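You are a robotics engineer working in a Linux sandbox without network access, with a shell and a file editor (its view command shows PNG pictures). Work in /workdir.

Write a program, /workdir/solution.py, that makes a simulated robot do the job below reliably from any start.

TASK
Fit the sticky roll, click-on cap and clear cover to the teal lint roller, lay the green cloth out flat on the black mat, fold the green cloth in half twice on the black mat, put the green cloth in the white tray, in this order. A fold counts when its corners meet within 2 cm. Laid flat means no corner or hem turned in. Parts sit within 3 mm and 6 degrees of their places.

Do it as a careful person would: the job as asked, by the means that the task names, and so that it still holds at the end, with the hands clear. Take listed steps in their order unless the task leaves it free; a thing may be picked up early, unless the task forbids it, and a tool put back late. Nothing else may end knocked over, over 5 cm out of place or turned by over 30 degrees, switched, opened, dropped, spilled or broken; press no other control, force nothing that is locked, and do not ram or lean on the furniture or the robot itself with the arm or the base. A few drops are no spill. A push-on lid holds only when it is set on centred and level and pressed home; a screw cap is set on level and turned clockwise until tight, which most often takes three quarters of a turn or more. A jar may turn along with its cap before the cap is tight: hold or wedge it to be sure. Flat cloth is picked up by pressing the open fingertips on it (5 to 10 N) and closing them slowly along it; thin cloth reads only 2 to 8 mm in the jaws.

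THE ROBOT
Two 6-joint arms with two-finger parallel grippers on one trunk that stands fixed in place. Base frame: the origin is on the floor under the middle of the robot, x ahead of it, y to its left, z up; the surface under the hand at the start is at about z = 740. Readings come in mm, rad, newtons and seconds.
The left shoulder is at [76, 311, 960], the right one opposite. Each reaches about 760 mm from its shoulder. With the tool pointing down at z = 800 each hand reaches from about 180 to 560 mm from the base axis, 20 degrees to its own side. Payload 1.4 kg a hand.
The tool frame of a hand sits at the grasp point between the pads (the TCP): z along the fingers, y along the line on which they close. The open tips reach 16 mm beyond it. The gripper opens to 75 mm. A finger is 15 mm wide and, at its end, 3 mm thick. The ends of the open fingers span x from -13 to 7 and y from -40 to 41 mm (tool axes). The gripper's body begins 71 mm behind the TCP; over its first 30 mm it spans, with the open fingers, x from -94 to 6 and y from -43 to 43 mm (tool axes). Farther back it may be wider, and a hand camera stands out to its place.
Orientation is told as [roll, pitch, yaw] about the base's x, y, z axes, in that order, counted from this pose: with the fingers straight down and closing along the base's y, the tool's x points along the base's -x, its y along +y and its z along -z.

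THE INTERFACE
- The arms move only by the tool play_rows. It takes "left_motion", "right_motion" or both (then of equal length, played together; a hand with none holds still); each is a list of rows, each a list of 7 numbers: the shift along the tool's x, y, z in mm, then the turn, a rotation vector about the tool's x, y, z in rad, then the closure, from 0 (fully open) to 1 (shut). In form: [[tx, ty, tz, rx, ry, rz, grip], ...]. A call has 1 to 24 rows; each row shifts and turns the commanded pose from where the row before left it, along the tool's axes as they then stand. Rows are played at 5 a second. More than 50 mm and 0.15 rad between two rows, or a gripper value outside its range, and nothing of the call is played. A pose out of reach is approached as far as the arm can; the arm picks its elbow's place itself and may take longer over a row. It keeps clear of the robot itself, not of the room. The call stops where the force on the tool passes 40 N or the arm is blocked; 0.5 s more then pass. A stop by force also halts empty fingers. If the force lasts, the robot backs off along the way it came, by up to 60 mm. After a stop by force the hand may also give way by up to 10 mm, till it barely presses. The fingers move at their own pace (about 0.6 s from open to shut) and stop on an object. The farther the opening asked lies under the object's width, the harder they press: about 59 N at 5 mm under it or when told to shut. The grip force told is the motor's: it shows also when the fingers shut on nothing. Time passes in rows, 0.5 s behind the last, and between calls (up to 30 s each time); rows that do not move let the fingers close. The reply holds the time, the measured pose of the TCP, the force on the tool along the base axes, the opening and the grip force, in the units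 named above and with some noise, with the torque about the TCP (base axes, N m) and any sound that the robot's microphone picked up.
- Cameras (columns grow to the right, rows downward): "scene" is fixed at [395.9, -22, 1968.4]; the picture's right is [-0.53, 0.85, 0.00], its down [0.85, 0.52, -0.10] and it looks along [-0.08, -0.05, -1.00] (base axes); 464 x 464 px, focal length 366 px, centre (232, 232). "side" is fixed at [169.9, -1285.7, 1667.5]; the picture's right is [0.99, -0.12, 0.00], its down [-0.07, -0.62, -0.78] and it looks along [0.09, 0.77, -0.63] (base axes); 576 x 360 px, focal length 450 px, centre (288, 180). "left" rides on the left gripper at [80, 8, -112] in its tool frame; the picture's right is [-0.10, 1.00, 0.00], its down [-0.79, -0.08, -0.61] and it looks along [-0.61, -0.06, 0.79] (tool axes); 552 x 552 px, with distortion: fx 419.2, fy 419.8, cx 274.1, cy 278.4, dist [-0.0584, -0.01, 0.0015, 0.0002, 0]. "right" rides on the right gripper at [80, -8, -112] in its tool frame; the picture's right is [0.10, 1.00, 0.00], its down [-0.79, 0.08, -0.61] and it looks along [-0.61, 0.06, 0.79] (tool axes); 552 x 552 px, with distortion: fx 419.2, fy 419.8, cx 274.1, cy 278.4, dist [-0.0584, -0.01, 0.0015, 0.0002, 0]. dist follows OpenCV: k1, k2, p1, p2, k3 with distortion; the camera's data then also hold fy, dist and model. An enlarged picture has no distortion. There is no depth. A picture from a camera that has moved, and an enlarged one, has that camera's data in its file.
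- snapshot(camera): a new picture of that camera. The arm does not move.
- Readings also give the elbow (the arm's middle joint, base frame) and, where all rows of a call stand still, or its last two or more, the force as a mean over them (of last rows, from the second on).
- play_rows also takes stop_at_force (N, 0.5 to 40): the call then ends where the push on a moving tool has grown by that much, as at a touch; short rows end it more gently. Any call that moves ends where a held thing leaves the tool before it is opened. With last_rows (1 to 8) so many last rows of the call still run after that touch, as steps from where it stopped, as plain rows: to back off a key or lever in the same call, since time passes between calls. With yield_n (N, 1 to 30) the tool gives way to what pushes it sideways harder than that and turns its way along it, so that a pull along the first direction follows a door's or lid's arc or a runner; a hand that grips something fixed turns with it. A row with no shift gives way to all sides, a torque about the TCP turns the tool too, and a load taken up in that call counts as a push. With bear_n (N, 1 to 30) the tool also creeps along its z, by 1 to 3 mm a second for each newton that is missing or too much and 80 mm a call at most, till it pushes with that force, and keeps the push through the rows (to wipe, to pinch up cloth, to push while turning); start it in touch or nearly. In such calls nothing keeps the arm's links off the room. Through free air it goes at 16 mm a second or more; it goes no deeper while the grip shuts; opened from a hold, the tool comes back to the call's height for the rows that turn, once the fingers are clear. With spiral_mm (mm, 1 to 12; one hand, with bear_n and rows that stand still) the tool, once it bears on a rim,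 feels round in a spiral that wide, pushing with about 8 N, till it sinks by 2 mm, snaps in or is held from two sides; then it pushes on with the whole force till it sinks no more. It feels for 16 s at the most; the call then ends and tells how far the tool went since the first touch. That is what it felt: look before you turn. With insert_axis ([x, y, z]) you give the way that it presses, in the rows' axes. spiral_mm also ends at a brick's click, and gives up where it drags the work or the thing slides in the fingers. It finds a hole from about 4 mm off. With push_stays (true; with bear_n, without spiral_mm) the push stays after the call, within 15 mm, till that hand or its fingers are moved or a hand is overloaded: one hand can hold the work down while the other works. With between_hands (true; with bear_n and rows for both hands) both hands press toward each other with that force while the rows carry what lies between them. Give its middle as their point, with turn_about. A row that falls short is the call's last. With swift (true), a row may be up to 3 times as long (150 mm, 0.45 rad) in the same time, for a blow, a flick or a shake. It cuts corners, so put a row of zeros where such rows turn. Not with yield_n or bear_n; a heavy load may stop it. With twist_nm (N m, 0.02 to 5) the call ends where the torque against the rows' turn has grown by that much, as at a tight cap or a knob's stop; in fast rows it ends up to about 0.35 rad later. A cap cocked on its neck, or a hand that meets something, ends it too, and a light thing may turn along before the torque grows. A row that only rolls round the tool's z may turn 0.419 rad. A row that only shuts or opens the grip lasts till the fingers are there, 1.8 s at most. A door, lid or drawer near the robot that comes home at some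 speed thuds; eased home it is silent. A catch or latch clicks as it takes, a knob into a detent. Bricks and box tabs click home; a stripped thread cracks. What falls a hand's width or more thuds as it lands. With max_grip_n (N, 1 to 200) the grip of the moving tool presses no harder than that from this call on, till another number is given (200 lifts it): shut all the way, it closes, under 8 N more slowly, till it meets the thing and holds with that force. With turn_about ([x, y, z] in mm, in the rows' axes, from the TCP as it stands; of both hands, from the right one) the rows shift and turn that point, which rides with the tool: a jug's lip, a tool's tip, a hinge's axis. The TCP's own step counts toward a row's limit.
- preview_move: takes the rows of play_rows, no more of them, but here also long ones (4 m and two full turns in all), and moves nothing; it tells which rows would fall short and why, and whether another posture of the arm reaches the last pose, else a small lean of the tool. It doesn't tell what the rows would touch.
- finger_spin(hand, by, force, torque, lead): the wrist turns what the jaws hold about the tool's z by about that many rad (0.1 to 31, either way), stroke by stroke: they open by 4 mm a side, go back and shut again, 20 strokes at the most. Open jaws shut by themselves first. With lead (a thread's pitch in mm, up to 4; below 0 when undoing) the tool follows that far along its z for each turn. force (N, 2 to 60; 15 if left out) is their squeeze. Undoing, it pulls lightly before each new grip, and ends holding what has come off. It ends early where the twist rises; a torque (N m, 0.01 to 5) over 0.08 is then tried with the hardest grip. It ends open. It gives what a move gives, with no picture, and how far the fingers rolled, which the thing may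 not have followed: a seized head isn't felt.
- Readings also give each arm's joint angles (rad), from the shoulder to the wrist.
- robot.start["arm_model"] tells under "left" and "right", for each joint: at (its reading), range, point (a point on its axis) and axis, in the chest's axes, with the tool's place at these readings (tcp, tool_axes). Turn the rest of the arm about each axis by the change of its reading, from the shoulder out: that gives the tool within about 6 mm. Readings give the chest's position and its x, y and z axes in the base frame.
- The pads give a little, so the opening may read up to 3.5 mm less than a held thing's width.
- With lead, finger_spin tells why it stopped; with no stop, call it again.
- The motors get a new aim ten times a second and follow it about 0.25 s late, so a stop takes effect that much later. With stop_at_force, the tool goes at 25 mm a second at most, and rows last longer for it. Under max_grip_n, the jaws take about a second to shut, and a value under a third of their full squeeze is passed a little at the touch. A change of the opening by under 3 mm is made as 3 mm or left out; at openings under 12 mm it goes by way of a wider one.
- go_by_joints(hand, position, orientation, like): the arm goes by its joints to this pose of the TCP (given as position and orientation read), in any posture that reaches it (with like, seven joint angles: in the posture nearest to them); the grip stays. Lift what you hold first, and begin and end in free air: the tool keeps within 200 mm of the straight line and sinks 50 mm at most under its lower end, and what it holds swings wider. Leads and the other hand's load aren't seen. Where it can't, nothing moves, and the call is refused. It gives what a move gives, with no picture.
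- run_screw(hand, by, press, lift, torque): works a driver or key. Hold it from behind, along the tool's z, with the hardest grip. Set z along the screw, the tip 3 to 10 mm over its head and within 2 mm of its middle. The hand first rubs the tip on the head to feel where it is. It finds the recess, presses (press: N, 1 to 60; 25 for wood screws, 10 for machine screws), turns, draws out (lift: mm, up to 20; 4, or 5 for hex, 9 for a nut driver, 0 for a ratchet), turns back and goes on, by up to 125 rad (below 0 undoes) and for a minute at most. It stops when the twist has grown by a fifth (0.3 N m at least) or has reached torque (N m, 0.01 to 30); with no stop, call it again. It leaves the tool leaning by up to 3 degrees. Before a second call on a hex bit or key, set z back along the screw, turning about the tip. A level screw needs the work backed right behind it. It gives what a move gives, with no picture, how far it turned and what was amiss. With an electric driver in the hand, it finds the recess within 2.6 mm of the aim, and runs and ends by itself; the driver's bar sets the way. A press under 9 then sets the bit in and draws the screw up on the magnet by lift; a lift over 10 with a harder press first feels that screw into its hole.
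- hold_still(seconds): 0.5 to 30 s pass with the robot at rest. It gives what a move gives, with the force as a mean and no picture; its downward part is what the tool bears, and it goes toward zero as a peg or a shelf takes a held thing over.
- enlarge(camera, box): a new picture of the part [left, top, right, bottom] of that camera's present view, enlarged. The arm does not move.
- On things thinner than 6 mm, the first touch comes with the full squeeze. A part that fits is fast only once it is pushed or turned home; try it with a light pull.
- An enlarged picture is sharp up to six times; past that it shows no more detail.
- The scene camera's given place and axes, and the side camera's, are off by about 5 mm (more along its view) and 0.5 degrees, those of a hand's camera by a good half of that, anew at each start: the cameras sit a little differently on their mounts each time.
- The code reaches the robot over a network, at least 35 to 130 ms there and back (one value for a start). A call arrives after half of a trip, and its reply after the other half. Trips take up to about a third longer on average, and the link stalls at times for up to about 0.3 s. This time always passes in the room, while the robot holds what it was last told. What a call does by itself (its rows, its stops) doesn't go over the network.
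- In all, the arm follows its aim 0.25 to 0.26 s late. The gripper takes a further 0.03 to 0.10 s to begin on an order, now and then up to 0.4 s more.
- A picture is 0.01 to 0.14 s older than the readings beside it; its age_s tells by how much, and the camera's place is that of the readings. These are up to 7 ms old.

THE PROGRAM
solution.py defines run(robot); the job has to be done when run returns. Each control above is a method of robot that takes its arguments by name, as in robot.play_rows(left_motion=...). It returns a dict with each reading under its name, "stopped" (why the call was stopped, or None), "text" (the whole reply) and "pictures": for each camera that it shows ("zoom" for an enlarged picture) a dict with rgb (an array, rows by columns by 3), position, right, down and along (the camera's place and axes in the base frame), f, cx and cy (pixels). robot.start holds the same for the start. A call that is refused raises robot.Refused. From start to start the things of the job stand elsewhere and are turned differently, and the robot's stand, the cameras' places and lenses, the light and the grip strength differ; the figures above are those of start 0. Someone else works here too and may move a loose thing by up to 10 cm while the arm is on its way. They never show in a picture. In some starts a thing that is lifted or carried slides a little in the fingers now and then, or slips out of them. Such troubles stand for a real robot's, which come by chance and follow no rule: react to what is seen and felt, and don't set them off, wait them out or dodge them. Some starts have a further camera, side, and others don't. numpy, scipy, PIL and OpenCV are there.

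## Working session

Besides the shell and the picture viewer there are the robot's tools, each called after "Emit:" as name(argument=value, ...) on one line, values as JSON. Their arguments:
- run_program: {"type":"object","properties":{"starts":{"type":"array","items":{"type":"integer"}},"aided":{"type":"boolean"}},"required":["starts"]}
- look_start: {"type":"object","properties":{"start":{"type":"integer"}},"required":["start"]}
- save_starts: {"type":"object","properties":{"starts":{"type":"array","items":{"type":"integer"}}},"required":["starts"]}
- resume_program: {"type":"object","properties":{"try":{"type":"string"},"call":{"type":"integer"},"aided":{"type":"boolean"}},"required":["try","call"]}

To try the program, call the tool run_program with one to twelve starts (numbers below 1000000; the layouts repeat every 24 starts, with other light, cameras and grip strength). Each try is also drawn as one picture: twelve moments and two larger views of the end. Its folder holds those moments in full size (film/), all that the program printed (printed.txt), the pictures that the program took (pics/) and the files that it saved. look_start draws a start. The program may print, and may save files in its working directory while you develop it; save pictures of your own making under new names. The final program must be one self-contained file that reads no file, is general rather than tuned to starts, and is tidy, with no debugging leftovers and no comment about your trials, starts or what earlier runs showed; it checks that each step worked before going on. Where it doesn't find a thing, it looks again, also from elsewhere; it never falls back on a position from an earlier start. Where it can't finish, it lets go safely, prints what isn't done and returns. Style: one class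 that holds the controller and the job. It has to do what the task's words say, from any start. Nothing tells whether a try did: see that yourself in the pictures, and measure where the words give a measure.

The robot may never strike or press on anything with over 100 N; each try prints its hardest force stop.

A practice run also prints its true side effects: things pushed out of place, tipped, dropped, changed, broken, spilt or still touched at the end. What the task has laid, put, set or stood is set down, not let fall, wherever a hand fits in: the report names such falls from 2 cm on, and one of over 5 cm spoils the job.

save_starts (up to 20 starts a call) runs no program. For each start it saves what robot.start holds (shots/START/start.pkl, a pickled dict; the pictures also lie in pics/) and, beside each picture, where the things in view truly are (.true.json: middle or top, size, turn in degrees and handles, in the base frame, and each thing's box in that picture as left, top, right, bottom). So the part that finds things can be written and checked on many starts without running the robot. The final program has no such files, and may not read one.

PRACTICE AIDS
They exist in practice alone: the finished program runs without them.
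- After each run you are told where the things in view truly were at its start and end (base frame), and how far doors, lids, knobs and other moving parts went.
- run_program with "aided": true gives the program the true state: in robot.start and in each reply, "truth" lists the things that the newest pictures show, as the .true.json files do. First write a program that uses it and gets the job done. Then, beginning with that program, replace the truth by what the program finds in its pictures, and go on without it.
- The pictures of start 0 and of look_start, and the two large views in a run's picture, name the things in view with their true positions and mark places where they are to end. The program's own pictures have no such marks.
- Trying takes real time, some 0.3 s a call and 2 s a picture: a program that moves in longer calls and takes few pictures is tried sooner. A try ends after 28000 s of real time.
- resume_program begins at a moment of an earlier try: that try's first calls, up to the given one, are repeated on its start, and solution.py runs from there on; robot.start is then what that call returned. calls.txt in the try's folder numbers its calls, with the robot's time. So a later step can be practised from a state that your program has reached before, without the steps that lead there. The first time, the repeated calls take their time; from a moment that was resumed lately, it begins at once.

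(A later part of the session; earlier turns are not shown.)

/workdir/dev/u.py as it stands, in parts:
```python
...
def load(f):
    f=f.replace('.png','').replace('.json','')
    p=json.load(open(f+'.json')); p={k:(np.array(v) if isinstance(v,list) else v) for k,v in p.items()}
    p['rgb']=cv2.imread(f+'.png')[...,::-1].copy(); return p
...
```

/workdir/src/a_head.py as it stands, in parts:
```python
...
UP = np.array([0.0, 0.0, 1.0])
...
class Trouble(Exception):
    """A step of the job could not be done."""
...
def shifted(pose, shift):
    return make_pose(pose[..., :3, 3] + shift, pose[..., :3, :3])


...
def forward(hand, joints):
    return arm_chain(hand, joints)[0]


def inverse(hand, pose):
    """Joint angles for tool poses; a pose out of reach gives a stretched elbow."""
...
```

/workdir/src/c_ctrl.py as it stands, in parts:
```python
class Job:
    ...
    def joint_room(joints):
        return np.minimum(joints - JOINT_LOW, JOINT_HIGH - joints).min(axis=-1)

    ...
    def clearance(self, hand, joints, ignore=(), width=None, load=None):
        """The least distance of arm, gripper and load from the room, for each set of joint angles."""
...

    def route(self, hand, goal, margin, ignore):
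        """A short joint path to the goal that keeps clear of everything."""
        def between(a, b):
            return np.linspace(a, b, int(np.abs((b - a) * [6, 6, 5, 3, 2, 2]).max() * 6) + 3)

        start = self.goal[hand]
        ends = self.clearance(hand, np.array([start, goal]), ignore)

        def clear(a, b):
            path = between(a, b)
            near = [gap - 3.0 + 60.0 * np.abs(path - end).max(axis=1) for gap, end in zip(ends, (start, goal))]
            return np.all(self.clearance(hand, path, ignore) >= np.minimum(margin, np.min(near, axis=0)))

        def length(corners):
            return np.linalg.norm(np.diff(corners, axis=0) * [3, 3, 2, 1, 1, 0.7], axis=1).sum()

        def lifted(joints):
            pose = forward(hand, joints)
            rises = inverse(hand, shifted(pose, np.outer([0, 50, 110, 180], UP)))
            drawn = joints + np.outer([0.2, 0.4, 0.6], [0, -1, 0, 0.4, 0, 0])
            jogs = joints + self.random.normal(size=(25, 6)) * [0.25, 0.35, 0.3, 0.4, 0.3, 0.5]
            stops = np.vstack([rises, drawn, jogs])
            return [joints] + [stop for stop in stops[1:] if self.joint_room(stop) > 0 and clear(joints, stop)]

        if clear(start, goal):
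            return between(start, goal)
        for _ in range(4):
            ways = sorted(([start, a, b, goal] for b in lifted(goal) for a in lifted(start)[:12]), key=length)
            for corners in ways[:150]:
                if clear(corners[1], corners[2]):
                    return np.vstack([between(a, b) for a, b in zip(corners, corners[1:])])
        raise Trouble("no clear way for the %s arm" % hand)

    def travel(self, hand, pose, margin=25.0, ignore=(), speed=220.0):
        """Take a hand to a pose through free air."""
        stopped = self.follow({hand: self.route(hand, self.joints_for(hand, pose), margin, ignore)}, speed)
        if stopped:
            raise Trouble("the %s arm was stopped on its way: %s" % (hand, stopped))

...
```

```bash
cd /workdir && sed -n 325,368p src/a_head.py; sed -n 1,30p src/b_parts.py; cat src/z_run.py; cat dev/dbg.py dev/tr_asm.py dev/e6.py dev/e1.py dev/off.py
```

```text
    """Points on the outline of both fingers in the tool frame, with tangents and outward ways."""
    parts = []
    for mirror in ([1, -1, 1], [1, 1, 1]):
        for edge in FINGER_EDGES:
            points, tangents = along_polyline((edge[:2] + [0, width / 2, 0]) * mirror, np.linspace(0, 1, 4))
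            parts.append((points, tangents, np.tile(edge[2] * mirror, (len(points), 1))))
    return [np.concatenate(column) for column in zip(*parts)]


def mat_outline(mat, count=40):
    """Points on the edge of a mat given as (x, y, yaw), with tangents and outward ways."""
    square = np.array([[-1, -1, 0], [1, -1, 0], [1, 1, 0], [-1, 1, 0], [-1, -1, 0]]) * np.append(MAT_SIZE / 2, 0)
    corners = square @ turn(2, mat[2]).T + [mat[0], mat[1], TABLE]
    points, tangents = along_polyline(corners, np.linspace(0.02, 0.98, count))
    return points, tangents, np.cross(tangents, UP)


def gripper_mask(view, width):
    """The pixels of a hand camera's picture that its own gripper may cover."""
    mask = np.zeros(view["rgb"].shape[:2], np.uint8)
    finger = np.array([[8, -2, 19], [8, 7, 19], [-13, -2, 11], [8, 11, -12], [-50, -2, -45],
                       [8, -2, -72], [8, 28, -50], [8, 28, -75]]) + [0, width / 2, 0]
    body = np.array([[x, y, z] for x in (-60, 8) for y in (-70, 70) for z in (-63, -105)])
    for solid in (finger, finger * [1, -1, 1], body):
        outline = cv2.convexHull(project(view, solid, view["mount"]).astype(np.int32))
        cv2.fillConvexPoly(mask, outline, 1)
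    return mask


def in_sight(mask, pixels, border=4):
    """Which pixels lie in the picture and off the mask."""
    height, width = mask.shape
    inside = np.all((pixels > border) & (pixels < [width - border, height - border]), axis=-1)
    index = np.where(inside[..., None], pixels, 0).astype(int)
    return inside & (mask[index[..., 1], index[..., 0]] == 0)


def blobs(mask, least):
    """The connected patches of a mask that have at least so many pixels, largest first."""
    _, labels, stats, _ = cv2.connectedComponentsWithStats(mask.astype(np.uint8))
    order = np.argsort(-stats[1:, cv2.CC_STAT_AREA]) + 1
    return [labels == label for label in order if stats[label, cv2.CC_STAT_AREA] >= least]


# ---------------------------------------------------------------- round parts

# Profiles from foot to top as (radius, height, whether the ring there shows as an edge).
PROFILES = {
    "roller": np.array([(0, 0, 0), (34, 0, 0), (34, 6, 1), (14, 14, 0), (11, 30, 0), (13, 62, 0), (27.5, 66, 0),
                        (27.5, 73, 1), (26.5, 74, 0), (17, 74, 0), (17, 171, 1), (14, 174, 1), (8, 174, 0),
                        (8, 182.3, 1), (6.8, 183.5, 0), (0, 183.5, 0)]),
    "roll": np.array([(0, 0, 0), (24, 0, 1), (24, 100, 1), (18, 100, 1), (0, 100, 0)], float),
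    "cap": np.array([(0, 0, 0), (21, 0, 1), (21, 11.5, 0), (19.5, 13, 0), (0, 13, 0)]),
    "cover": np.array([(0, 0, 0), (27.5, 0, 1), (27.5, 5.5, 1), (27.5, 118.4, 1), (25.9, 120, 1), (0, 120, 0)])}
# Where each part is held: its width and the height there, and the point of the tool that goes to its axis.
GRIPS = {"roller": (34.0, 150.0, (-3, 0, 0)), "roll": (48.0, 70.0, (-3, 0, 0)),
         "cap": (42.0, 8.0, (-1, 0, 12)), "cover": (55.0, 88.0, (-3, 0, 0))}
LYING = {"roller": deg(95.5), "roll": deg(90), "cap": deg(90), "cover": deg(90)}  # how far each can tip over
SEATS = {"roll": 74.0, "cap": 175.0, "cover": 74.0}  # height of each part's foot on the roller
TURNS = deg(np.arange(-180, 180, 15))
SPINS = make_pose(np.zeros(3), turn(2, TURNS))  # turns of a part about its axis, which all look alike
CIRCLE = SPINS[:, :3, 0]


def part_height(name):
    return PROFILES[name][-1, 1]


def part_radius(name):
    return PROFILES[name][:, 0].max()


def standing(place, height=0.0, yaw=0.0):
    """The pose of an upright part whose foot is so high over a place."""

    # ------------------------------------------------------------ the whole job

    def come_to_rest(self):
        """Set down whatever is still held, and take the hands clear."""
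        self.withdraw()
        if self.held:
            self.set_down()
        self.put_cloth_down()
        self.park()

    def work(self):
        """Do the steps in their order; stop at one that can't be done, and tell what is left."""
        steps = [(self.prepare, "finding the way about the table"),
                 (self.assemble, "fitting roll, cap and cover to the lint roller"),
                 (self.tidy_cloth, "laying the cloth flat, folding it twice and putting it in the tray")]
        try:
            while steps:
                steps[0][0]()
                steps.pop(0)
        except SETBACKS + (self.robot.Refused,) as setback:
            print("Giving up:", setback)
        try:
            self.come_to_rest()
        except SETBACKS as setback:
            print("The hands could not be taken clear:", setback)
        print("Not done: " + "; ".join(name for _, name in steps) if steps else "The job is done.")


def run(robot):
    Job(robot).work()


# ---- development only
import pickle, time, traceback
np.set_printoptions(precision=1, suppress=True, linewidth=200)
class Spy:
    def __init__(s, robot): s.r=robot; s.start=robot.start; s.Refused=robot.Refused; s.n=0; s.truth=robot.start.get('truth'); s.T={t['name']:t for t in s.truth or []}
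    def __getattr__(s, name):
        def call(**k):
            s.n+=1
            try: r=getattr(s.r,name)(**k)
            except s.Refused as e: log(f'  #{s.n} {name} REFUSED',e); raise
            for t in r.get('truth') or []: s.T[t['name']]=t
            odd=[l for l in r['text'].split('\n') if not l.startswith(('stops so far','left_','right_','chest','time','taken','left joints allow','right joints allow')) and 'f, cx and cy' not in l]
            if odd: log(f'  #{s.n} {name} t={r.get("time")}:',' | '.join(odd)[:330])
            return r
        return call
def dump(name,x): pickle.dump(x,open(name+'.pkl','wb'))
def slim(v): return {k:x for k,x in v.items()}
def state(j): return {k:v for k,v in j.__dict__.items() if k not in ('robot','reading','lens','view')}
def true_obstacles(j):
    T=j.robot.T; o={}
    for n,r,top in [('teal lint roller',34,925),('sticky roll',24,840),('clear cover',28,860),('click-on cap',21,753),('green cloth',120,810)]:
        if n in T: o[n]=[(*T[n]['centre'][:2],r,top)]
    return o
def checkpoint(j,tag,**extra):
    lens={k:dict(v,rgb=v['rgb'].shape) for k,v in j.lens.items()}
    dump('ck_'+tag,dict(state=state(j),lens=lens,n=j.robot.n,T=j.robot.T,extra=extra,reading={k:v for k,v in j.reading.items() if k!='pictures'})); tag.startswith("see") or log("checkpoint",tag,"at call",j.robot.n)
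def restore(robot):
    import base64,zlib
    r=robot.start; key=min(RESUMES,key=lambda k: np.abs(np.subtract(k,[*r['left_position'],*r['right_position'],r['time']])).sum() if 'left_position' in r else abs(k[-1]-r['time'])); C=pickle.loads(zlib.decompress(base64.b64decode(RESUMES[key]))); j=Job.__new__(Job); j.__dict__.update(C['state']); j.robot=Spy(robot); j.robot.n=C['n']; j.robot.T={**C['T'],**j.robot.T}; j.reading=C['reading']
    j.lens={k:dict(v,rgb=np.zeros(v['rgb'],np.uint8)) for k,v in C['lens'].items()}; j.extra=C['extra']; j.stack=[]; [j.__dict__.setdefault(k,v) for k,v in dict(tray=None,view=None,tried=[]).items()]; return j
def begin(robot):
    if RESUMES: return restore(robot)
    j=Job(Spy(robot)); j.prepare(); checkpoint(j,'cal'); return j
def mine(j,p):
    m=np.array(j.robot.T['black mat']['top']); return (np.array(p)-m)@turn(2,j.mat[2]).T+[j.mat[0],j.mat[1],740]
NAMES={'roller':'teal lint roller','roll':'sticky roll','cap':'click-on cap','cover':'clear cover','cloth':'green cloth'}
VIEWS=[]; T0=time.time(); LOG=open('log.txt','w')
def log(*a): print(*a,file=LOG,flush=True)
def trace(name,post=None):
    f=getattr(Job,name)
    def g(self,*a,**k):
        self.stack=getattr(self,'stack',[])+[name]
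        try: r=f(self,*a,**k)
        finally: self.stack=self.stack[:-1]
        if post: post(self,r,*a,**k)
        return r
    setattr(Job,name,g)
def keep(j,v,*a):
    if 'calibrate' in j.stack: return
    v['tag']=f"{j.robot.n} {'/'.join(j.stack[-2:])}"; VIEWS.append(dict(v,truth=dict(j.robot.T),held=j.held,hold=j.hold,fitted=list(j.fitted),places=dict(j.places),width=j.width('left')))
def say(j,*a): log(f"#{j.robot.n} t={j.reading['time']:.0f} r={time.time()-T0:.0f}",*a)
trace('look',keep); trace('calibrate')
def guarded(f):
    def run(robot):
        j=None
        try: j=begin(robot); f(j)
        except Exception: traceback.print_exc(limit=-3); log(traceback.format_exc())
        if j: dump('data',dict(state=state(j),v=VIEWS))
    return run
def terr(j,n,p):
    t=j.robot.T.get(NAMES[n]); return '' if t is None else np.array(p[:2])-mine(j,t['centre'])[:2]
def holdinfo(H): return f"hold u,y,v {H[:3,3]} tilt {np.degrees(np.arctan2(H[0,2],-H[2,2])):.1f} roll {np.degrees(H[2,1]):.1f}"
trace('measure',lambda j,r,v,n,*a,**k: say(j,'measure',v['camera'],n,r[0],round(r[1],2),terr(j,n,r[0])) if v['camera']!='scene' or r[1]<.6 else 0)
trace('survey',lambda j,r: say(j,'survey missing',r,{k:p.round() for k,p in j.places.items()}))
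trace('take',lambda j,r,n,*a: say(j,'took',n,j.width('left'),holdinfo(j.hold)))
trace('inspect_held',lambda j,r,*a: say(j,'inspect',holdinfo(j.hold)))
trace('step',lambda j,r,*a: log('     ',j.held_pose()[:3,3]-j.places['roller'],j.force('left')) if 'lower_on' in j.stack else 0)
trace('push_down',lambda j,r,h,f: say(j,' push',f[-1],j.held_pose()[:3,3]-j.places['roller'],j.force('left'),j.width('left')) if j.held else 0)
trace('lower_on',lambda j,r,*a: say(j,'lower_on',r)); trace('sight'); trace('set_down',lambda j,r,*a: say(j,'set down'))
trace('height_on_roller',lambda j,r,n: say(j,'height',n,r,j.robot.T.get(NAMES[n]),j.robot.T.get(NAMES['roller'],{}).get('centre')))
trace('withdraw',lambda j,r: say(j,'withdraw'))
trace('fit',lambda j,r,n: checkpoint(j,n))
def drop_on_way(j,name,pose,speed,frac):
    path=j.route('left',j.joints_for('left',pose),20.0,())
    play=j.play
    def dropping(aims,grips=None,**k):
        n=len(aims['left']); at=max(1,int(frac*n)); P=j.pose_at('left',aims['left'][at])@np.linalg.inv(j.hold)
        j.dropped=(P[:3,3],at,n)
        m=min(n,at+3)
        return play({'left':aims['left'][:m]},{'left':[1.0]*at+[1-(GRIPS[name][0]+14)/75]*(m-at)})
    j.play=dropping
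    try: j.follow({'left':path},speed)
    finally: del j.play
    j.goal['left']=j.true_joints('left'); j.take_up('left')
    j.held=None; j.load['left']=np.zeros((0,4)); j.robot.hold_still(seconds=3)
    j.set_grip('left',75,max_grip_n=200)
    j.glide('left',backed(j.goal_pose('left'),60))
    j.obstacles['x']=[(550.,300.,900.,TABLE+75)]
    j.park(); j.stack=['dropped',name]
    for off in ([90,480],[0,0]): j.look('scene',around(j.mat[:2]+off,310.,0.,100.))
    j.robot.enlarge(camera='scene',box=[0,0,464,464])
    t=j.robot.T[NAMES[name]]; c=mine(j,t['centre'])
    log('DROP',name,speed,'from',ii(j.dropped[0]),j.dropped[1:],'to',ii(c),'tilt',t['tilt'],'moved',ii(np.linalg.norm(c[:2]-j.dropped[0][:2])),'radial',ii(np.linalg.norm(c[:2]-[60,300])),[(n,j.robot.T[NAMES[n]]['tilt']) for n in PROFILES])
    j.look('scene',around(c,110.,0.,60.))
    try:
        if j.watch('left',c): j.look('left')
    except Trouble as e: log(e)
    del j.obstacles['x']; j.obstacles['fallen '+name]=[(c[0],c[1],part_height(name)/2+15,TABLE+70 if t['tilt']>20 else TABLE+part_height(name))]
    j.park(); j.stack=[]; save_data(j)
@guarded
def run(j):
    rng=np.random.default_rng(int(abs(j.mat[0])*1000)); speed=220.0 if rng.random()<.5 else 110.0
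    j.survey()
    if j.spot_merit("roller", j.places["roller"][None])[0]==0: j.move('roller')
    def grab(name):
        holds=nominal_holds(name)[:9]; yaws,m=j.ways(name,j.places[name],holds)
        if m.max()==0: log('no way',name); return False
        b=np.argmax((m-0.08*np.abs(np.arange(9)-3))*(m>0)); j.take(name,holds[b],yaws[b]); return True
    for name in ('roll','cover','cap','roller'):
        try:
            if j.robot.T[NAMES[name]]['tilt']>5: continue
            v=j.look('scene',around(j.places[name],100.,0.,100.)); j.find(v,name,j.places[name][:2]-120,j.places[name][:2]+120)
            R=j.places['roller']
            if not grab(name): continue
            if name=='roller': tgt=standing(on_table([480,100]),30.,bearing('left',[480,100]))
            else: y=bearing('left',R); tgt=standing(R+turn(2,y)@[-45,-70,206],0,y)
            drop_on_way(j,name,tgt@j.hold,speed,rng.uniform(.25,.85))
        except Trouble as e: log('trouble',name,e); j.withdraw(); j.park()
@guarded
def run(j):
    j.assemble(); checkpoint(j,'asm'); j.tidy_cloth(); j.park()
import sys,glob,pickle,types,time
from u import tile,save
src=''.join(open(f).read() for f in sorted(glob.glob('/workdir/src/[a-y]_*.py')))
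open('/tmp/sol_off.py','w').write(src); exec(compile(src,'/tmp/sol_off.py','exec'))
np.set_printoptions(precision=2,suppress=True,linewidth=200)
def offline(D,s):
    r=types.SimpleNamespace(start=pickle.load(open(f'/workdir/shots/{s%24}/start.pkl','rb')))
    j=Job(r); j.__dict__.update(D['state']); return j
def runs(pat): return [(int(f.split('start')[1].split('/')[0]),f) for f in sorted(glob.glob('/workdir/runs/'+pat))]
def mark(im,px,c,r=1,k=1):
    for q in np.reshape(px,(-1,2)):
        if np.isfinite(q).all() and abs(q).max()<5000: cv2.circle(im,(int(q[0]*k),int(q[1]*k)),r,c,-1)
NAMES={'roller':'teal lint roller','roll':'sticky roll','cap':'click-on cap','cover':'clear cover'}
def tomine(j,T,p):
    m=np.array(T['black mat']['top']); return (np.array(p)-m)@turn(2,j.mat[2]).T+[j.mat[0],j.mat[1],740]
def overlay(v,items,k=1,gain=1.4):
    im=cv2.resize(np.clip(v['rgb']*gain,0,255).astype(np.uint8),None,fx=k,fy=k)
    for g,p,*b in items: mark(im,project(v,transform(p,seen_outline(v,g,p,*b)[0])),(255,0,0),1,k)
    return im if v['camera']=='scene' else im[::-1,::-1].copy()
```

```bash
cd /workdir && cat src/e_cloth.py; cat dev/tr_cl.py
```

```text
    # ------------------------------------------------------------ seeing cloth and tray

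    def table_views(self):
        """Pictures of the table: first from the scene camera, then from the hands at several places."""
        self.park()
        yield self.look("scene")
        for hand in HANDS:
            for x, y in ((420.0, 80.0), (420.0, 330.0), (350.0, 560.0)):
                if self.watch(hand, on_table([x, SIDE[hand] * y])):
                    yield self.look(hand)
            self.park(hand)

    def see_cloth(self):
        """The outline of the cloth, seen with the arms out of the way."""
        low, high = self.mat[:2] + TABLE_LOW, self.mat[:2] + TABLE_HIGH
        for view in self.table_views():
            outline = cloth_outline(view, low, high)
            if outline is not None:
                view = self.look(view["camera"], on_table(np.vstack([outline + shift for shift in 30.0 * SQUARE])))
                self.note_cloth(view)
                self.view, closer = view, cloth_outline(view, low, high)
                return outline if closer is None else closer
        raise Trouble("the cloth is not to be seen")

    def see_folded(self, heights, length):
        """The corners of the folded cloth, and how far apart its layers end at the near left and right one.

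        The cloth has to be about half its side deep, and as long as given.
        """
        outline = self.see_cloth()
        corners, stray = quadrangle(outline, self.view, heights)
        if stray > 14.0 or np.abs(side_lengths(corners) - [length, CLOTH_SIDE / 2 - 3.0] * 2).max() > 18.0:
            raise Trouble("the cloth is not neatly folded")
        ahead, leftward = cloth_axes(corners)
        return corners, [corner_spread(self.view, outline, corner, np.array([ahead, across]))
                         for corner, across in zip(corners, (-leftward, leftward))]

    def see_tray(self):
        """Find the tray within the right arm's reach, and keep clear of its rim."""
        for view in self.table_views():
            tray = find_tray(view, np.array([170.0, -900.0]), (760.0, 100.0), 4.0, 0.0)
            if tray is not None:
                view = self.look(view["camera"], around(tray, 150.0, 0.0, TRAY_RIM))
                closer = find_tray(view, tray[:2] - 130.0, tray[:2] + 130.0, 2.0, 0.7)
                self.tray = tray if closer is None else closer
                rim = resampled(np.vstack([SQUARE, SQUARE[0]]), 49) * TRAY_SIDE / 2 @ turn(2, self.tray[2])[:2, :2].T
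                self.obstacles["tray"] = [(*point, 3.0, TABLE + TRAY_RIM) for point in self.tray[:2] + rim]
                return
        raise Trouble("the tray is not to be seen")

    def farthest_cloth(self, hand, near, way):
        """The point of the cloth that lies farthest along a way, as a hand's camera sees it near a place."""
        outline = cloth_outline(self.look(hand), near - 110.0, near + 110.0, 1.0)
        return None if outline is None else outline[np.argmax(outline @ way - 0.2 * np.abs(cross(way, outline - near)))]

    # ------------------------------------------------------------ handling the cloth

    def least_tilt(self, hand, tip, yaws, wanted):
        """For each yaw the tilt nearest to a wanted one at which the fingertips get to a point."""
        tilts = deg(np.arange(-12, 46, 4))
        joints = self.joints_for(hand, tip_pose(tip, tool_pose(np.zeros(3), yaws[:, None], tilts)[..., :3, :3]))
        return tilts[(np.minimum(self.joint_room(joints), 0.1) - 0.01 * np.abs(tilts - wanted)).argmax(axis=1)]

    def carry_paths(self, hand, tips, yaws, tilts):
        """Joint angles that take the fingertips through points, leaning outward where the reach needs it."""
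        out = bearing(hand, tips)
        upright = turn(2, -out) @ tool_pose(np.zeros(3), yaws, tilts)[..., :3, :3]

        def joints(leans):
            return self.joints_for(hand, tip_pose(tips, turn(2, out) @ turn(1, -leans) @ upright))

        leans = deg(np.arange(0, 76, 5))
        needed = leans[np.minimum(self.joint_room(joints(leans[:, None, None])), 0.07).argmax(axis=0)]
        needed[:, 1:-1] = ndimage.uniform_filter1d(ndimage.maximum_filter1d(needed, 3), 3)[:, 1:-1]
        return joints(needed)

    def carry_options(self, hand, way, turns, opening):
        """Ways to pinch at the first station of a way and to carry along it, as (cost, joint path), best first.

        A station holds the place of the fingertips and how far the hand has got with its turn, from 0 to 1.
        `turns` lists the yaws at both ends that may be used, each pair with its cost.
        """
        way = resampled(way, FINE * (len(way) - 1) + 1)
        tips, progress = way[:, :3], way[:, 3]
        first, last, costs = np.tile(turns, (2, 1)).T
        wanted = np.repeat(deg([4, 24]), len(turns))[:, None]
        low, high = self.least_tilt(hand, tips[0], first, wanted), self.least_tilt(hand, tips[-1], last, wanted)
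        paths = self.carry_paths(hand, tips, first[:, None] + np.outer(last - first, progress),
                                 low[:, None] + np.outer(high - low, progress))
        level = np.abs(self.pose_at(hand, paths[:, 0])[:, 2, 1]) < 0.02
        smooth = np.abs(np.diff(paths, axis=1)).max(axis=(1, 2)) < 0.8
        usable = level & smooth & (self.joint_room(paths).min(axis=1) > 0.02)
        costs = costs + 0.4 * (np.abs(low) + np.abs(high)) + 3.0 * np.maximum(0.0, low - deg(24))
        paths, costs = paths[usable], costs[usable]
        gaps = self.clearance(hand, paths, ("table", "cloth", "arm"), opening).min(axis=1)
        costs = costs + np.maximum(0.0, 25.0 - gaps) / 30.0
        return [(costs[i], paths[i]) for i in np.argsort(costs) if gaps[i] > 8.0]

    def plan_carry(self, ways, turns, opening=PINCH):
        """The cost and the joint paths of the best way to carry with one hand or both, or None."""
        options = [self.carry_options(hand, ways[hand], turns[hand], opening)[:10] for hand in ways]
        for pair in sorted(itertools.product(*options), key=lambda pair: sum(cost for cost, _ in pair)):
            paths = {hand: path for hand, (_, path) in zip(ways, pair)}
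            if len(paths) == 1 or self.arms_apart("left", paths["left"][::2], paths["right"][::2], opening).min() > 22.0:
                return sum(cost for cost, _ in pair), paths
        return None

    @staticmethod
    def edge_turns(hand, before, after, flip):
        """Yaws for holding an edge that turns from `before` to `after` (0 is along y), and their costs.

        The fingers best close across the edge, and must do so if the cloth is flipped over about it.
        """
        across = -SIDE[hand] * np.pi / 2
        slants = SIDE[hand] * deg(np.array([0, 8, 15, 25, 45, -15, -30] + ([] if flip else [60, 75, 90, 105, 120])))
        endings = [(-1.0, 1.5), (-0.5, 2.2)] if flip else [(1.0, 0.5)]
        return np.vstack([np.column_stack([before + across + slants, after + across + share * slants, cost * np.abs(slants)])
                          for share, cost in endings])

    def held_point(self, hand, path, inward):
        """The point of the cloth that a pinch brings to the fingertips: that under the inner finger."""
        pose = self.pose_at(hand, path[0])
        return fingertips(pose)[:2] + PINCH / 2 * pose[:2, 1] * np.sign(pose[:2, 1] @ inward)

    def nudged(self, hand, path, shifts):
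        """A joint path shifted over the table, as far as the arm reaches."""
        moved = self.joints_for(hand, shifted(self.pose_at(hand, path), np.insert(shifts, 2, 0.0, axis=-1)))
        return np.where(self.joint_room(moved)[:, None] > -0.05, moved, path)

    def set_grips(self, hands, widths, **options):
        self.play({hand: [self.aim[hand]] * len(widths) for hand in hands},
                  {hand: 1.0 - np.asarray(widths) / OPENING for hand in hands}, **options)

    def touch_down(self, poses, force):
        """Bring the fingertips down at these poses, and press with them."""
        self.travel_together({hand: shifted(pose, 45.0 * UP) for hand, pose in poses.items()}, 20.0)
        if self.follow({hand: self.line_path(hand, [shifted(pose, 12.0 * UP)]) for hand, pose in poses.items()}, 100.0):
            raise Trouble("a hand met something on its way to the cloth")
        misses = {hand: (pose - self.pose(hand))[:3, 3] * [1, 1, 0] for hand, pose in poses.items()}
        self.follow({hand: self.line_path(hand, [shifted(pose, 0.7 * misses[hand])]) for hand, pose in poses.items()}, 60.0)
        self.press(poses, force)

    def press(self, hands, force):
        pushes = -force * np.outer([0.5, 1.0], UP)
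        self.play({hand: self.motor_aims(hand, np.tile(self.goal[hand], (2, 1)), pushes) for hand in hands})

    def pinch(self, paths, opening=PINCH, slope=(0.0, 0.0)):
        """Press the open fingertips on the cloth where the paths begin, and close them slowly.

        The fingertips go down by `slope` in x and y, so that one reaches the table beside a pile of layers.
        """
        lean = Rotation.from_rotvec(np.cross(UP, np.append(slope, 0.0))).as_matrix()
        poses = {hand: self.pose_at(hand, path[0]) for hand, path in paths.items()}
        self.set_grips(paths, [opening], max_grip_n=200)
        self.touch_down({hand: tip_pose(fingertips(pose), lean @ pose[:3, :3]) for hand, pose in poses.items()}, PINCH_FORCE)
        self.set_grips(paths, [0.0], max_grip_n=50)
        if not all(self.holds_cloth(hand) for hand in paths):
            raise Trouble("the fingers missed the cloth")

    def holds_cloth(self, hand):
        return self.grip[hand] > 0.99 and self.width(hand) > 1.0

    def carry(self, paths, first, last, speed):
        """Carry the cloth from one station of the paths to another."""
        stopped = self.follow({hand: path[FINE * first + 1:FINE * last + 1] for hand, path in paths.items()}, speed, 4)
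        if stopped or not all(self.holds_cloth(hand) for hand in paths):
            raise Trouble("the cloth could not be carried: %s" % (stopped or "it slipped out of the fingers"))

    def lift_off(self, hands):
        paths = {hand: self.line_path(hand, [shifted(self.goal_pose(hand), 55.0 * UP)]) for hand in hands}
        self.follow({hand: np.clip(path, JOINT_LOW, JOINT_HIGH) for hand, path in paths.items()}, 100.0)

    def release(self, hands, opening=PINCH):
        """Open the fingers slowly and lift them off the cloth."""
        self.set_grips(hands, [15.0, opening])
        self.lift_off(hands)

    def smooth_out(self, hands, outward, flap, pile):
        """Let go of an edge that lies on a pile so high, and stroke the flap that was held down and outward."""
        self.set_grips(hands, [15.0, PINCH])
        paths = {}
        for hand in hands:
            pose = self.goal_pose(hand)
            way = unit(pose[:3, 1] * [1, 1, 0]) * np.sign(pose[:2, 1] @ outward)
            start = on_table(fingertips(pose)) + PINCH / 2 * way + pile * UP
            stations = [start + flap * (ahead * way + height * UP) for ahead, height in STROKE]
            paths[hand] = np.clip(self.line_path(hand, tip_pose(np.array(stations), pose[:3, :3])), JOINT_LOW, JOINT_HIGH)
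        self.follow(paths, 80.0)
        self.press(hands, PAT_FORCE)
        self.lift_off(hands)

    def pat(self, hand, point, yaw):
        """Press the cloth flat at a point."""
        tilt = self.least_tilt(hand, on_table(point), np.array([yaw]), 0.0)[0]
        self.set_grips([hand], [15.0], max_grip_n=200)
        self.touch_down({hand: tip_pose(on_table(point) + 6.0 * UP, tool_pose(np.zeros(3), yaw, tilt)[:3, :3])}, PAT_FORCE)
        self.lift_off([hand])

    def put_cloth_down(self):
        """Lay down what is still held of the cloth, and open both hands."""
        shut = sorted((hand for hand in HANDS if self.grip[hand] > 0.99), key=self.holds_cloth)
        for hand in shut:
            if hand == shut[-1] and self.holds_cloth(hand) and self.pose(hand)[2, 3] > TABLE + 60.0:
                self.park(OTHER[hand])
                place = np.array([self.mat[0] - 60.0, self.mat[1] + 40.0, TABLE + 30.0])
                self.travel(hand, tool_pose(place, bearing(hand, place), deg(30)), ignore=("cloth",), speed=150.0)
            self.release([hand])

    # ------------------------------------------------------------ spreading the cloth

    def plan_drag(self, hand, point, middle):
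        """A way to lift the cloth by one point, and to draw it out across the mat."""
        x, y = max(self.mat[0] - 70.0, 400.0), max(self.mat[1] - 170.0, -250.0)
        places = [[*point, 2], [*point, 30], [*middle, 160], [*middle, 410],
                  [x, y, 410], [x, y + 110, 330], [x, y + 400, 25], [x, y + 420, 5]]
        way = np.column_stack([places + TABLE * UP, [0, 0, 0.2, 0.5, 1, 1, 1, 1]])
        slants = deg(np.arange(-90, 91, 15))
        turns = np.column_stack([bearing(hand, point) + slants, bearing(hand, places[-1]) + slants, np.abs(slants)])
        return self.plan_carry({hand: way}, {hand: turns})

    def draw_out(self, outline, anywhere):
        """Lift the cloth by an outlying corner, or by any point well inside it, and draw it out across the mat."""
        middle, tips = outline.mean(axis=0), sharp_points(outline, deg(30))
        merits = np.linalg.norm(outline[tips] - middle, axis=1) * (1.0 + 0.5 * squareness(outline)[tips])
        merits *= self.random.uniform(0.9, 1.0, len(tips)) * [self.novelty(outline[tip]) for tip in tips]
        corners = [inside(outline, tip, 26.0) for tip in tips[np.argsort(-merits)]]
        inner = [(middle + outline[index]) / 2 for index in self.random.integers(len(outline), size=12)]
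        for point in inner + corners if anywhere else corners + inner:
            plans = [plan for plan in (self.plan_drag(hand, point, middle) for hand in HANDS) if plan]
            if plans:
                paths = min(plans, key=lambda plan: plan[0])[1]
                self.tried = [point]
                self.pinch(paths)
                self.carry(paths, 0, 4, 220.0)
                self.carry(paths, 4, 7, 180.0)
                self.tried = [fingertips(self.pose(hand))[:2] for hand in paths]
                return self.release(paths)
        raise Trouble("the cloth is out of reach")

    def novelty(self, point):
        """Less than 1 for a point at which the cloth was held last."""
        return 0.7 if any(np.linalg.norm(point - tried) < 60.0 for tried in self.tried) else 1.0

    def plan_lay(self, left, right, flip):
        """A way to hang the cloth from two points of an edge, and to lay it out on the mat toward the robot."""
        swing = wrapped(np.pi / 2 - direction(left - right))
        if abs(swing) > deg(125):
            return None
        x, y = max(self.mat[0] - MAT_SIZE[0] / 2 + 36.0, 278.0), np.clip(0.0, self.mat[1] - 72.0, self.mat[1] + 72.0)
        middle = (left + right) / 2
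        way = np.array([[*middle, 2, 0], [*middle, 30, 0], [*(middle + [480.0, y]) / 2, 335, 0.6]]
                       + [[x + ahead, y, height, 1] for ahead, height in LAYING]) + [0, 0, TABLE, 0]
        angles = np.pi / 2 + swing * (way[:, 3] - 1.0)
        halves = np.linalg.norm(left - right) / 2 * np.column_stack([np.cos(angles), np.sin(angles), np.zeros((len(way), 2))])
        plan = self.plan_carry({hand: way + SIDE[hand] * halves for hand in HANDS},
                               {hand: self.edge_turns(hand, -swing, 0.0, flip) for hand in HANDS})
        return plan and (plan[0] + 0.3 * abs(swing), plan[1])

    def lay_out(self, outline):
        """Hang the cloth from the likeliest stretch of its hem and lay it out; returns whether there is one."""
        grips = [(merit * self.random.uniform(0.85, 1.0) * np.sqrt(self.novelty(first) * self.novelty(second)), first, second)
                 for merit, first, second in edge_grips(outline) if merit > 0.2]
        choices = []
        for merit, first, second in sorted(grips, key=lambda grip: -grip[0])[:14]:
            plans = [self.plan_lay(first, second, False), self.plan_lay(second, first, True)]
            choices += [(merit * np.exp(-0.1 * plan[0]), plan[1], first, second) for plan in plans if plan]
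        if not choices:
            return False
        _, paths, *self.tried = max(choices, key=lambda choice: choice[0])
        inward = (self.tried[1] - self.tried[0])[::-1] * [-1, 1]
        tips = {hand: fingertips(self.pose_at(hand, path))[:, :2] for hand, path in paths.items()}
        for hand in HANDS:
            toward = unit(tips[OTHER[hand]] - tips[hand])
            gathered = (self.held_point(hand, paths[hand], inward) - tips[hand][0]) @ toward[0]
            paths[hand][1:] = self.nudged(hand, paths[hand][1:], gathered * toward[1:])
        self.pinch(paths)
        self.carry(paths, 0, 3, 190.0)
        self.carry(paths, 3, 9, 70.0)
        self.carry(paths, 9, 11, 150.0)
        self.tried = [fingertips(self.pose(hand))[:2] for hand in paths]
        self.smooth_out(paths, [-1.0, 0.0], 22.0, 3.0)
        return True

    def on_mat(self, points):
        return np.all(np.abs((points - self.mat[:2]) @ turn(2, self.mat[2])[:2, :2]) < MAT_SIZE / 2 + 3.0)

    def spread(self):
        """Lay the cloth out flat on the mat, where it can be folded. Returns its corners."""
        most_open, in_vain = 0.0, 0
        for _ in range(30):
            try:
                self.put_cloth_down()
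                outline = self.see_cloth()
                corners, stray = quadrangle(outline, self.view)
                flat = stray < 9.5 and np.abs(side_lengths(corners) - CLOTH_SIDE).max() < 10.0
                if flat and self.on_mat(corners) and self.plan_first_fold(corners):
                    return corners
                share = area(outline) / CLOTH_SIDE ** 2
                in_vain = 0 if flat or share > most_open + 0.04 else in_vain + 1
                most_open = max(most_open, share)
                if share < 0.3 or in_vain > 2 or not self.lay_out(outline):
                    most_open = 0.0
                    self.draw_out(outline, stray < 15.0 and share < 0.6)
            except SETBACKS as setback:
                print("Trying again:", setback)
        raise Trouble("the cloth could not be laid flat")

    # ------------------------------------------------------------ folding the cloth

    def plan_first_fold(self, corners):
        """Joint paths that bring the far corners of the flat cloth onto the near ones, or None."""
        ahead, leftward = cloth_axes(corners)
        turns = {hand: self.edge_turns(hand, direction(ahead), direction(ahead), True)[:4] * [1, 1, 4] for hand in HANDS}
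        for inset in (INSET, INSET + 6.0):
            plan = self.plan_carry({hand: fold_arc(corners[far] - inset * ahead - INSET * SIDE[hand] * leftward,
                                                   corners[near] + (inset + 12.0) * ahead - INSET * SIDE[hand] * leftward, 1.0, 10.0)
                                    for hand, near, far in (("left", 0, 3), ("right", 1, 2))}, turns)
            if plan:
                return plan[1]
        return None

    def land(self, paths, targets):
        """Carry the cloth down the last stretch of a fold, so that the fingertips end at these places."""
        shares = np.clip((np.arange(5 * FINE + 1) - 4 * FINE) / (FINE / 2), 0.0, 1.0)
        shifts = {hand: targets[hand] - fingertips(self.pose_at(hand, path[-1]))[:2] for hand, path in paths.items()}
        self.carry({hand: self.nudged(hand, path, np.outer(shares, shifts[hand])) for hand, path in paths.items()}, 4, 5, 100.0)
        for hand in paths:
            self.settle(hand, shifted(self.pose(hand), np.append(targets[hand] - fingertips(self.pose(hand))[:2], 0.0)), 2.0)

    def first_fold(self, corners):
        """Fold the far half of the cloth onto the near one with both hands. Returns the new corners."""
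        paths, axes = self.plan_first_fold(corners), cloth_axes(corners)
        held = np.array([axes @ (self.held_point(hand, paths[hand], -axes[0]) - corners[far]) for hand, far in zip(HANDS, (3, 2))])
        self.pinch(paths)
        tips = np.array([fingertips(self.pose(hand))[:2] for hand in HANDS])
        self.carry(paths, 0, 4, 120.0)
        lower = [self.farthest_cloth(hand, corner, SIDE[hand] * axes[1] - axes[0]) for hand, corner in zip(HANDS, corners)]
        if any(corner is None for corner in lower) or abs(np.linalg.norm(lower[0] - lower[1]) - CLOTH_SIDE) > 20.0:
            raise Trouble("the lower half of the cloth does not lie flat")
        leftward = unit(lower[0] - lower[1])
        ahead = leftward[::-1] * [1, -1]
        flaps = (CLOTH_SIDE - (tips - lower) @ ahead - held[:, 0]) / 2 - CREASE
        sideways = held[:, 1].mean() - STAGGER + np.array([1, -1]) * (np.linalg.norm(tips[0] - tips[1]) / 2 + 2.0)
        self.land(paths, dict(zip(HANDS, np.mean(lower, axis=0) + np.outer(flaps, ahead) + np.outer(sideways, leftward))))
        self.smooth_out(paths, -ahead, flaps.mean(), 6.0)
        corners, spreads = self.see_folded((3.0, 5.0, 12.0, 5.0), CLOTH_SIDE + 4.0)
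        self.tried = corners[2:]
        if max(*spreads, *(lower - corners[:2]) @ ahead) > MEETING:
            raise Trouble("the corners do not meet after the first fold")
        return corners

    def second_fold(self, corners):
        """Fold the left half of the cloth onto the right one. Returns the new corners."""
        ahead, leftward = cloth_axes(corners)
        start, end = (corners[near] + 0.45 * (corners[far] - corners[near]) for near, far in ((0, 3), (1, 2)))
        way, yaw = fold_arc(start - WIDE_INSET * leftward, end + SPRING * leftward, 1.1, 16.0), direction(ahead)
        plan = self.plan_carry({"right": way}, {"right": np.array([[yaw, yaw, 0.0]])}, WIDE_PINCH)
        if plan is None:
            raise Trouble("the folded cloth is out of reach")
        self.pinch(plan[1], WIDE_PINCH, 0.045 * leftward)
        self.carry(plan[1], 0, 4, 120.0)
        edge = self.farthest_cloth("right", end, -leftward)
        if edge is None:
            raise Trouble("the lower half of the cloth is not to be seen")
        shift = (edge - end) @ leftward * leftward
        self.land(plan[1], {"right": end + shift + SPRING * leftward})
        self.smooth_out(plan[1], -leftward, SPRING - 8.0, 12.0)
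        self.pat("right", corners[1] + shift + 20.0 * (ahead + leftward), yaw + deg(50))
        corners, spreads = self.see_folded((4.0, 5.0, 16.0, 16.0), CLOTH_SIDE / 2)
        if max(spreads[1], (edge - corners[1:3].mean(axis=0)) @ leftward) > MEETING:
            raise Trouble("the corners do not meet after the second fold")
        return corners

    def stow(self, corners):
        """Take the folded cloth where its four corners lie, and lay it into the tray.

        Both fingertips stand on the mat beside the corners, so that they sweep up every layer.
        """
        self.see_tray()
        depth, inward = 29.0, unit(np.sum(cloth_axes(corners), axis=0))
        diagonal = np.linalg.norm(corners[3] - corners[1])
        start, hanging, yaw = corners[1] + depth * inward, diagonal - depth, self.tray[2] + np.pi / 4
        back = np.array([np.cos(yaw), np.sin(yaw)])
        end = self.tray[:2] - (diagonal / 2 - depth + 2.0) * back
        way = np.array([[*start, 2, 0], [*start, 25, 0], [*(start + 0.5 * hanging * inward), 0.6 * hanging, 0],
                        [*(start + 0.7 * hanging * inward), hanging + 50, 0], [*(end + 0.95 * hanging * back), hanging + 50, 1],
                        [*(end + 0.9 * hanging * back), hanging + 5, 1], [*(end + 0.6 * hanging * back), 0.75 * hanging, 1],
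                        [*(end + 15.0 * back), 40, 1], [*end, TRAY_FLOOR + 10.0, 1]]) + [0, 0, TABLE, 0]
        plan = self.plan_carry({"right": way}, {"right": np.array([[direction(inward), yaw, 0.0]])})
        if plan is None:
            raise Trouble("the tray is out of reach")
        self.pinch(plan[1], OPENING)
        self.carry(plan[1], 0, 4, 150.0)
        self.carry(plan[1], 4, 8, 120.0)
        self.release(plan[1], 60.0)
        self.pat("right", end - 5.0 * back, yaw)
        self.see_tray()
        corners, spreads = self.see_folded((10.0, 10.0, 18.0, 18.0), CLOTH_SIDE / 2)
        if spreads[1] > MEETING + 3.0:
            raise Trouble("the corners have come apart in the tray")
        if np.abs((corners - self.tray[:2]) @ turn(2, self.tray[2])[:2, :2]).max() > TRAY_SIDE / 2:
            raise Trouble("the cloth is not all in the tray")

    def tidy_cloth(self):
        """Spread the cloth, fold it twice and stow it; begin anew if a step goes wrong."""
        for _ in range(10):
            corners = self.spread()
            try:
                return self.stow(self.second_fold(self.first_fold(corners)))
            except SETBACKS as setback:
                print("Trying again:", setback)
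        raise Trouble("the cloth could not be folded and stowed")
def tipof(j,h): return fingertips(j.pose(h))
def ori(j,h): P=j.pose(h); return np.degrees([direction(-P[:3,0]),np.arccos(-P[2,2])]).round().astype(int).tolist()
def ii(x): return np.round(x).astype(int).tolist()
def cl(j):
    t=j.robot.T.get('green cloth')
    return '' if t is None or 'black mat' not in j.robot.T else f"{ii(mine(j,t['own_corners']))} open {t['lies_open']} top {t['top_z']:.0f}"
def side(j,tag,p,half=60):
    if 'side' not in j.lens: return
    L=j.lens['side']; u=project(dict(pose=camera_pose(L),f=L['f'],centre=np.array([L['cx'],L['cy']])),np.array(p,float))
    u=np.clip(u,[half*1.6,half],[576-half*1.6,360-half]); r=j.robot.enlarge(camera='side',box=[int(u[0]-half*1.6),int(u[1]-half),int(u[0]+half*1.6),int(u[1]+half)]); VIEWS.append(dict(camera='side',rgb=r['pictures']['zoom']['rgb'],tag=f'{j.robot.n} {tag}'))
def save_data(j): dump('data',dict(state=state(j),v=VIEWS))
def seen(j,o):
    VIEWS.pop(-2); c,m=quadrangle(o,j.view); say(j,f'SEE A={area(o)/1e3:.1f} sides {ii(side_lengths(c))} stray {m:.1f}',cl(j)); save_data(j)
    checkpoint(j,'see%d'%j.robot.n)
def pinched(j,r,p,*a,**k):
    say(j,' pinch',j.stack[-1:],[(h[0],j.width(h),ii(tipof(j,h)),ori(j,h)) for h in p],cl(j))
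    [v for v in VIEWS if v['camera']=='scene'][-1].setdefault('marks',[]).extend(fingertips(j.pose_at(h,q[0])) for h,q in p.items())
trace('see_cloth',seen); trace('pinch',pinched)
trace('carry',lambda j,r,p,a,b,s: say(j,'  carry',b,[(j.width(h),ii(tipof(j,h))) for h in p],cl(j)) if 'spread' not in j.stack or b in (7,11) else 0)
trace('farthest_cloth',lambda j,r,h,*a: say(j,'  farthest',h,r))
trace('release',lambda j,r,*a: say(j,' released',cl(j)))
trace('see_tray',lambda j,r: say(j,'tray',j.tray[:2]-j.mat[:2],np.degrees(j.tray[2])))
trace('land',lambda j,r,p,t: say(j,' targets',{h:ii(x) for h,x in t.items()}))

for n in ('draw_out','lay_out'): trace(n)
trace('spread',lambda j,r: (say(j,'FLAT',ii(r)),checkpoint(j,'flat',c=r)))
trace('first_fold',lambda j,r,*a: (say(j,'FOLD1',ii(side_lengths(r))),checkpoint(j,'f1',c=r)))
trace('second_fold',lambda j,r,*a: (say(j,'FOLD2',ii(side_lengths(r))),checkpoint(j,'f2',c=r)))
trace('stow',lambda j,r,*a: say(j,'STOWED'))
_print=print
def print(*a,**k):
    _print(*a,**k)
    if not k: log('!!',*a)
def glimpse(j,tag):
    j.robot.enlarge(camera='scene',box=[0,0,464,464]); say(j,'   '+tag,cl(j))
trace('set_grips',lambda j,r,*a,**k: say(j,'   opened',cl(j)) if j.stack[-1:]==['smooth_out'] else 0)
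trace('smooth_out',lambda j,r,*a: say(j,' smoothed',cl(j))); trace('pat',lambda j,r,*a: say(j,' patted',cl(j)))
trace('see_folded',lambda j,r,*a: log('   gaps',np.array(r[1])))
```

```bash
cd /workdir && python3 - <<'P'
import re
s=open('src/c_ctrl.py').read()
a=s.index('    def route(self'); b=s.index('    def travel(self')
new='''    def route(self, hand, goal, margin, ignore):
        """A short joint path to the goal that keeps clear of everything, and low if the hand is loaded."""
        start = self.goal[hand]
        ends = self.clearance(hand, np.array([start, goal]), ignore)

        def clear(paths):
            near = [gap - 3.0 + 60.0 * np.abs(paths - end).max(axis=-1) for gap, end in zip(ends, (start, goal))]
            return np.all(self.clearance(hand, paths, ignore) >= np.minimum(margin, np.min(near, axis=0)), axis=0)

        def through(*corners):
            return np.vstack([np.linspace(a, b, int(np.abs((b - a) * [6, 6, 5, 3, 2, 2]).max() * 6) + 3)
                              for a, b in zip(corners, corners[1:])])

        def stops(end, other, spread):
            """Postures that can be reached straight from one end."""
            on_way = end + np.outer(self.random.choice([0.0, 0.0, 0.25, 0.5], 50), other - end)
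            shifts = spread * self.random.uniform([-100, -100, 0], [100, 100, 70], (50, 3))
            joints = np.vstack([inverse(hand, shifted(forward(hand, on_way), shifts)),
                                inverse(hand, shifted(forward(hand, end), np.outer([25, 50, 110, 180], UP))),
                                end + np.outer([0.2, 0.4, 0.6], [0, -1, 0, 0.4, 0, 0]),
                                end + self.random.normal(size=(15, 6)) * [0.25, 0.35, 0.3, 0.4, 0.3, 0.5]])
            joints = joints[self.joint_room(joints) > 0]
            return np.vstack([end, joints[clear(np.linspace(end, joints, 6)[1:])]])

        if clear(through(start, goal)):
            return through(start, goal)
        for spread in (1.0, 1.5, 2.0, 2.0, 3.0):
            ways = np.array([[start, a, b, goal] for a, b in itertools.product(stops(start, goal, spread), stops(goal, start, spread))])
            costs = np.linalg.norm(np.diff(ways, axis=1) * [3, 3, 2, 1, 1, 0.7], axis=2).sum(axis=1)
            costs += bool(len(self.load[hand])) * forward(hand, ways)[..., 2, 3].max(axis=1) / 40.0
            for batch in np.array_split(ways[np.argsort(costs)[:360]], 6):
                for corners in batch[clear(np.linspace(batch[:, 1], batch[:, 2], 9)[1:-1])][:8]:
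                    if clear(through(*corners)):
                        return through(*corners)
        raise Trouble("no clear way for the %s arm" % hand)

'''
open('src/c_ctrl.py','w').write(s[:a]+new+s[b:])
P
ls runs/043_start105 runs/044_start0 runs/045* | head -60; ls runs | tail -30; ls runs/*/ck_cal.pkl | wc -l; ls shots | wc -l
```

```text
runs/043_start105:
calls.txt
film
film.png
pics
printed.txt
solution.py

runs/044_start0:
calls.txt
ck_cal.pkl
data.pkl
film
film.png
log.txt
pics
printed.txt
solution.py

runs/045_start200:
calls.txt
data.pkl
film
film.png
log.txt
pics
printed.txt
solution.py

runs/045_start201:
calls.txt
data.pkl
film
film.png
log.txt
pics
printed.txt
solution.py

runs/045_start202:
calls.txt
data.pkl
film
film.png
log.txt
pics
printed.txt
solution.py

runs/045_start203:
calls.txt
data.pkl
film
film.png
log.txt
pics
printed.txt
solution.py

runs/045_start204:
041_start51
042_start51
043_start105
043_start107
043_start112
043_start119
044_start0
044_start1
044_start10
044_start12
044_start2
044_start3
044_start4
044_start5
044_start6
044_start7
044_start8
044_start9
045_start200
045_start201
045_start202
045_start203
045_start204
045_start205
045_start206
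045_start207
045_start208
045_start209
045_start210
045_start211
32
24
```

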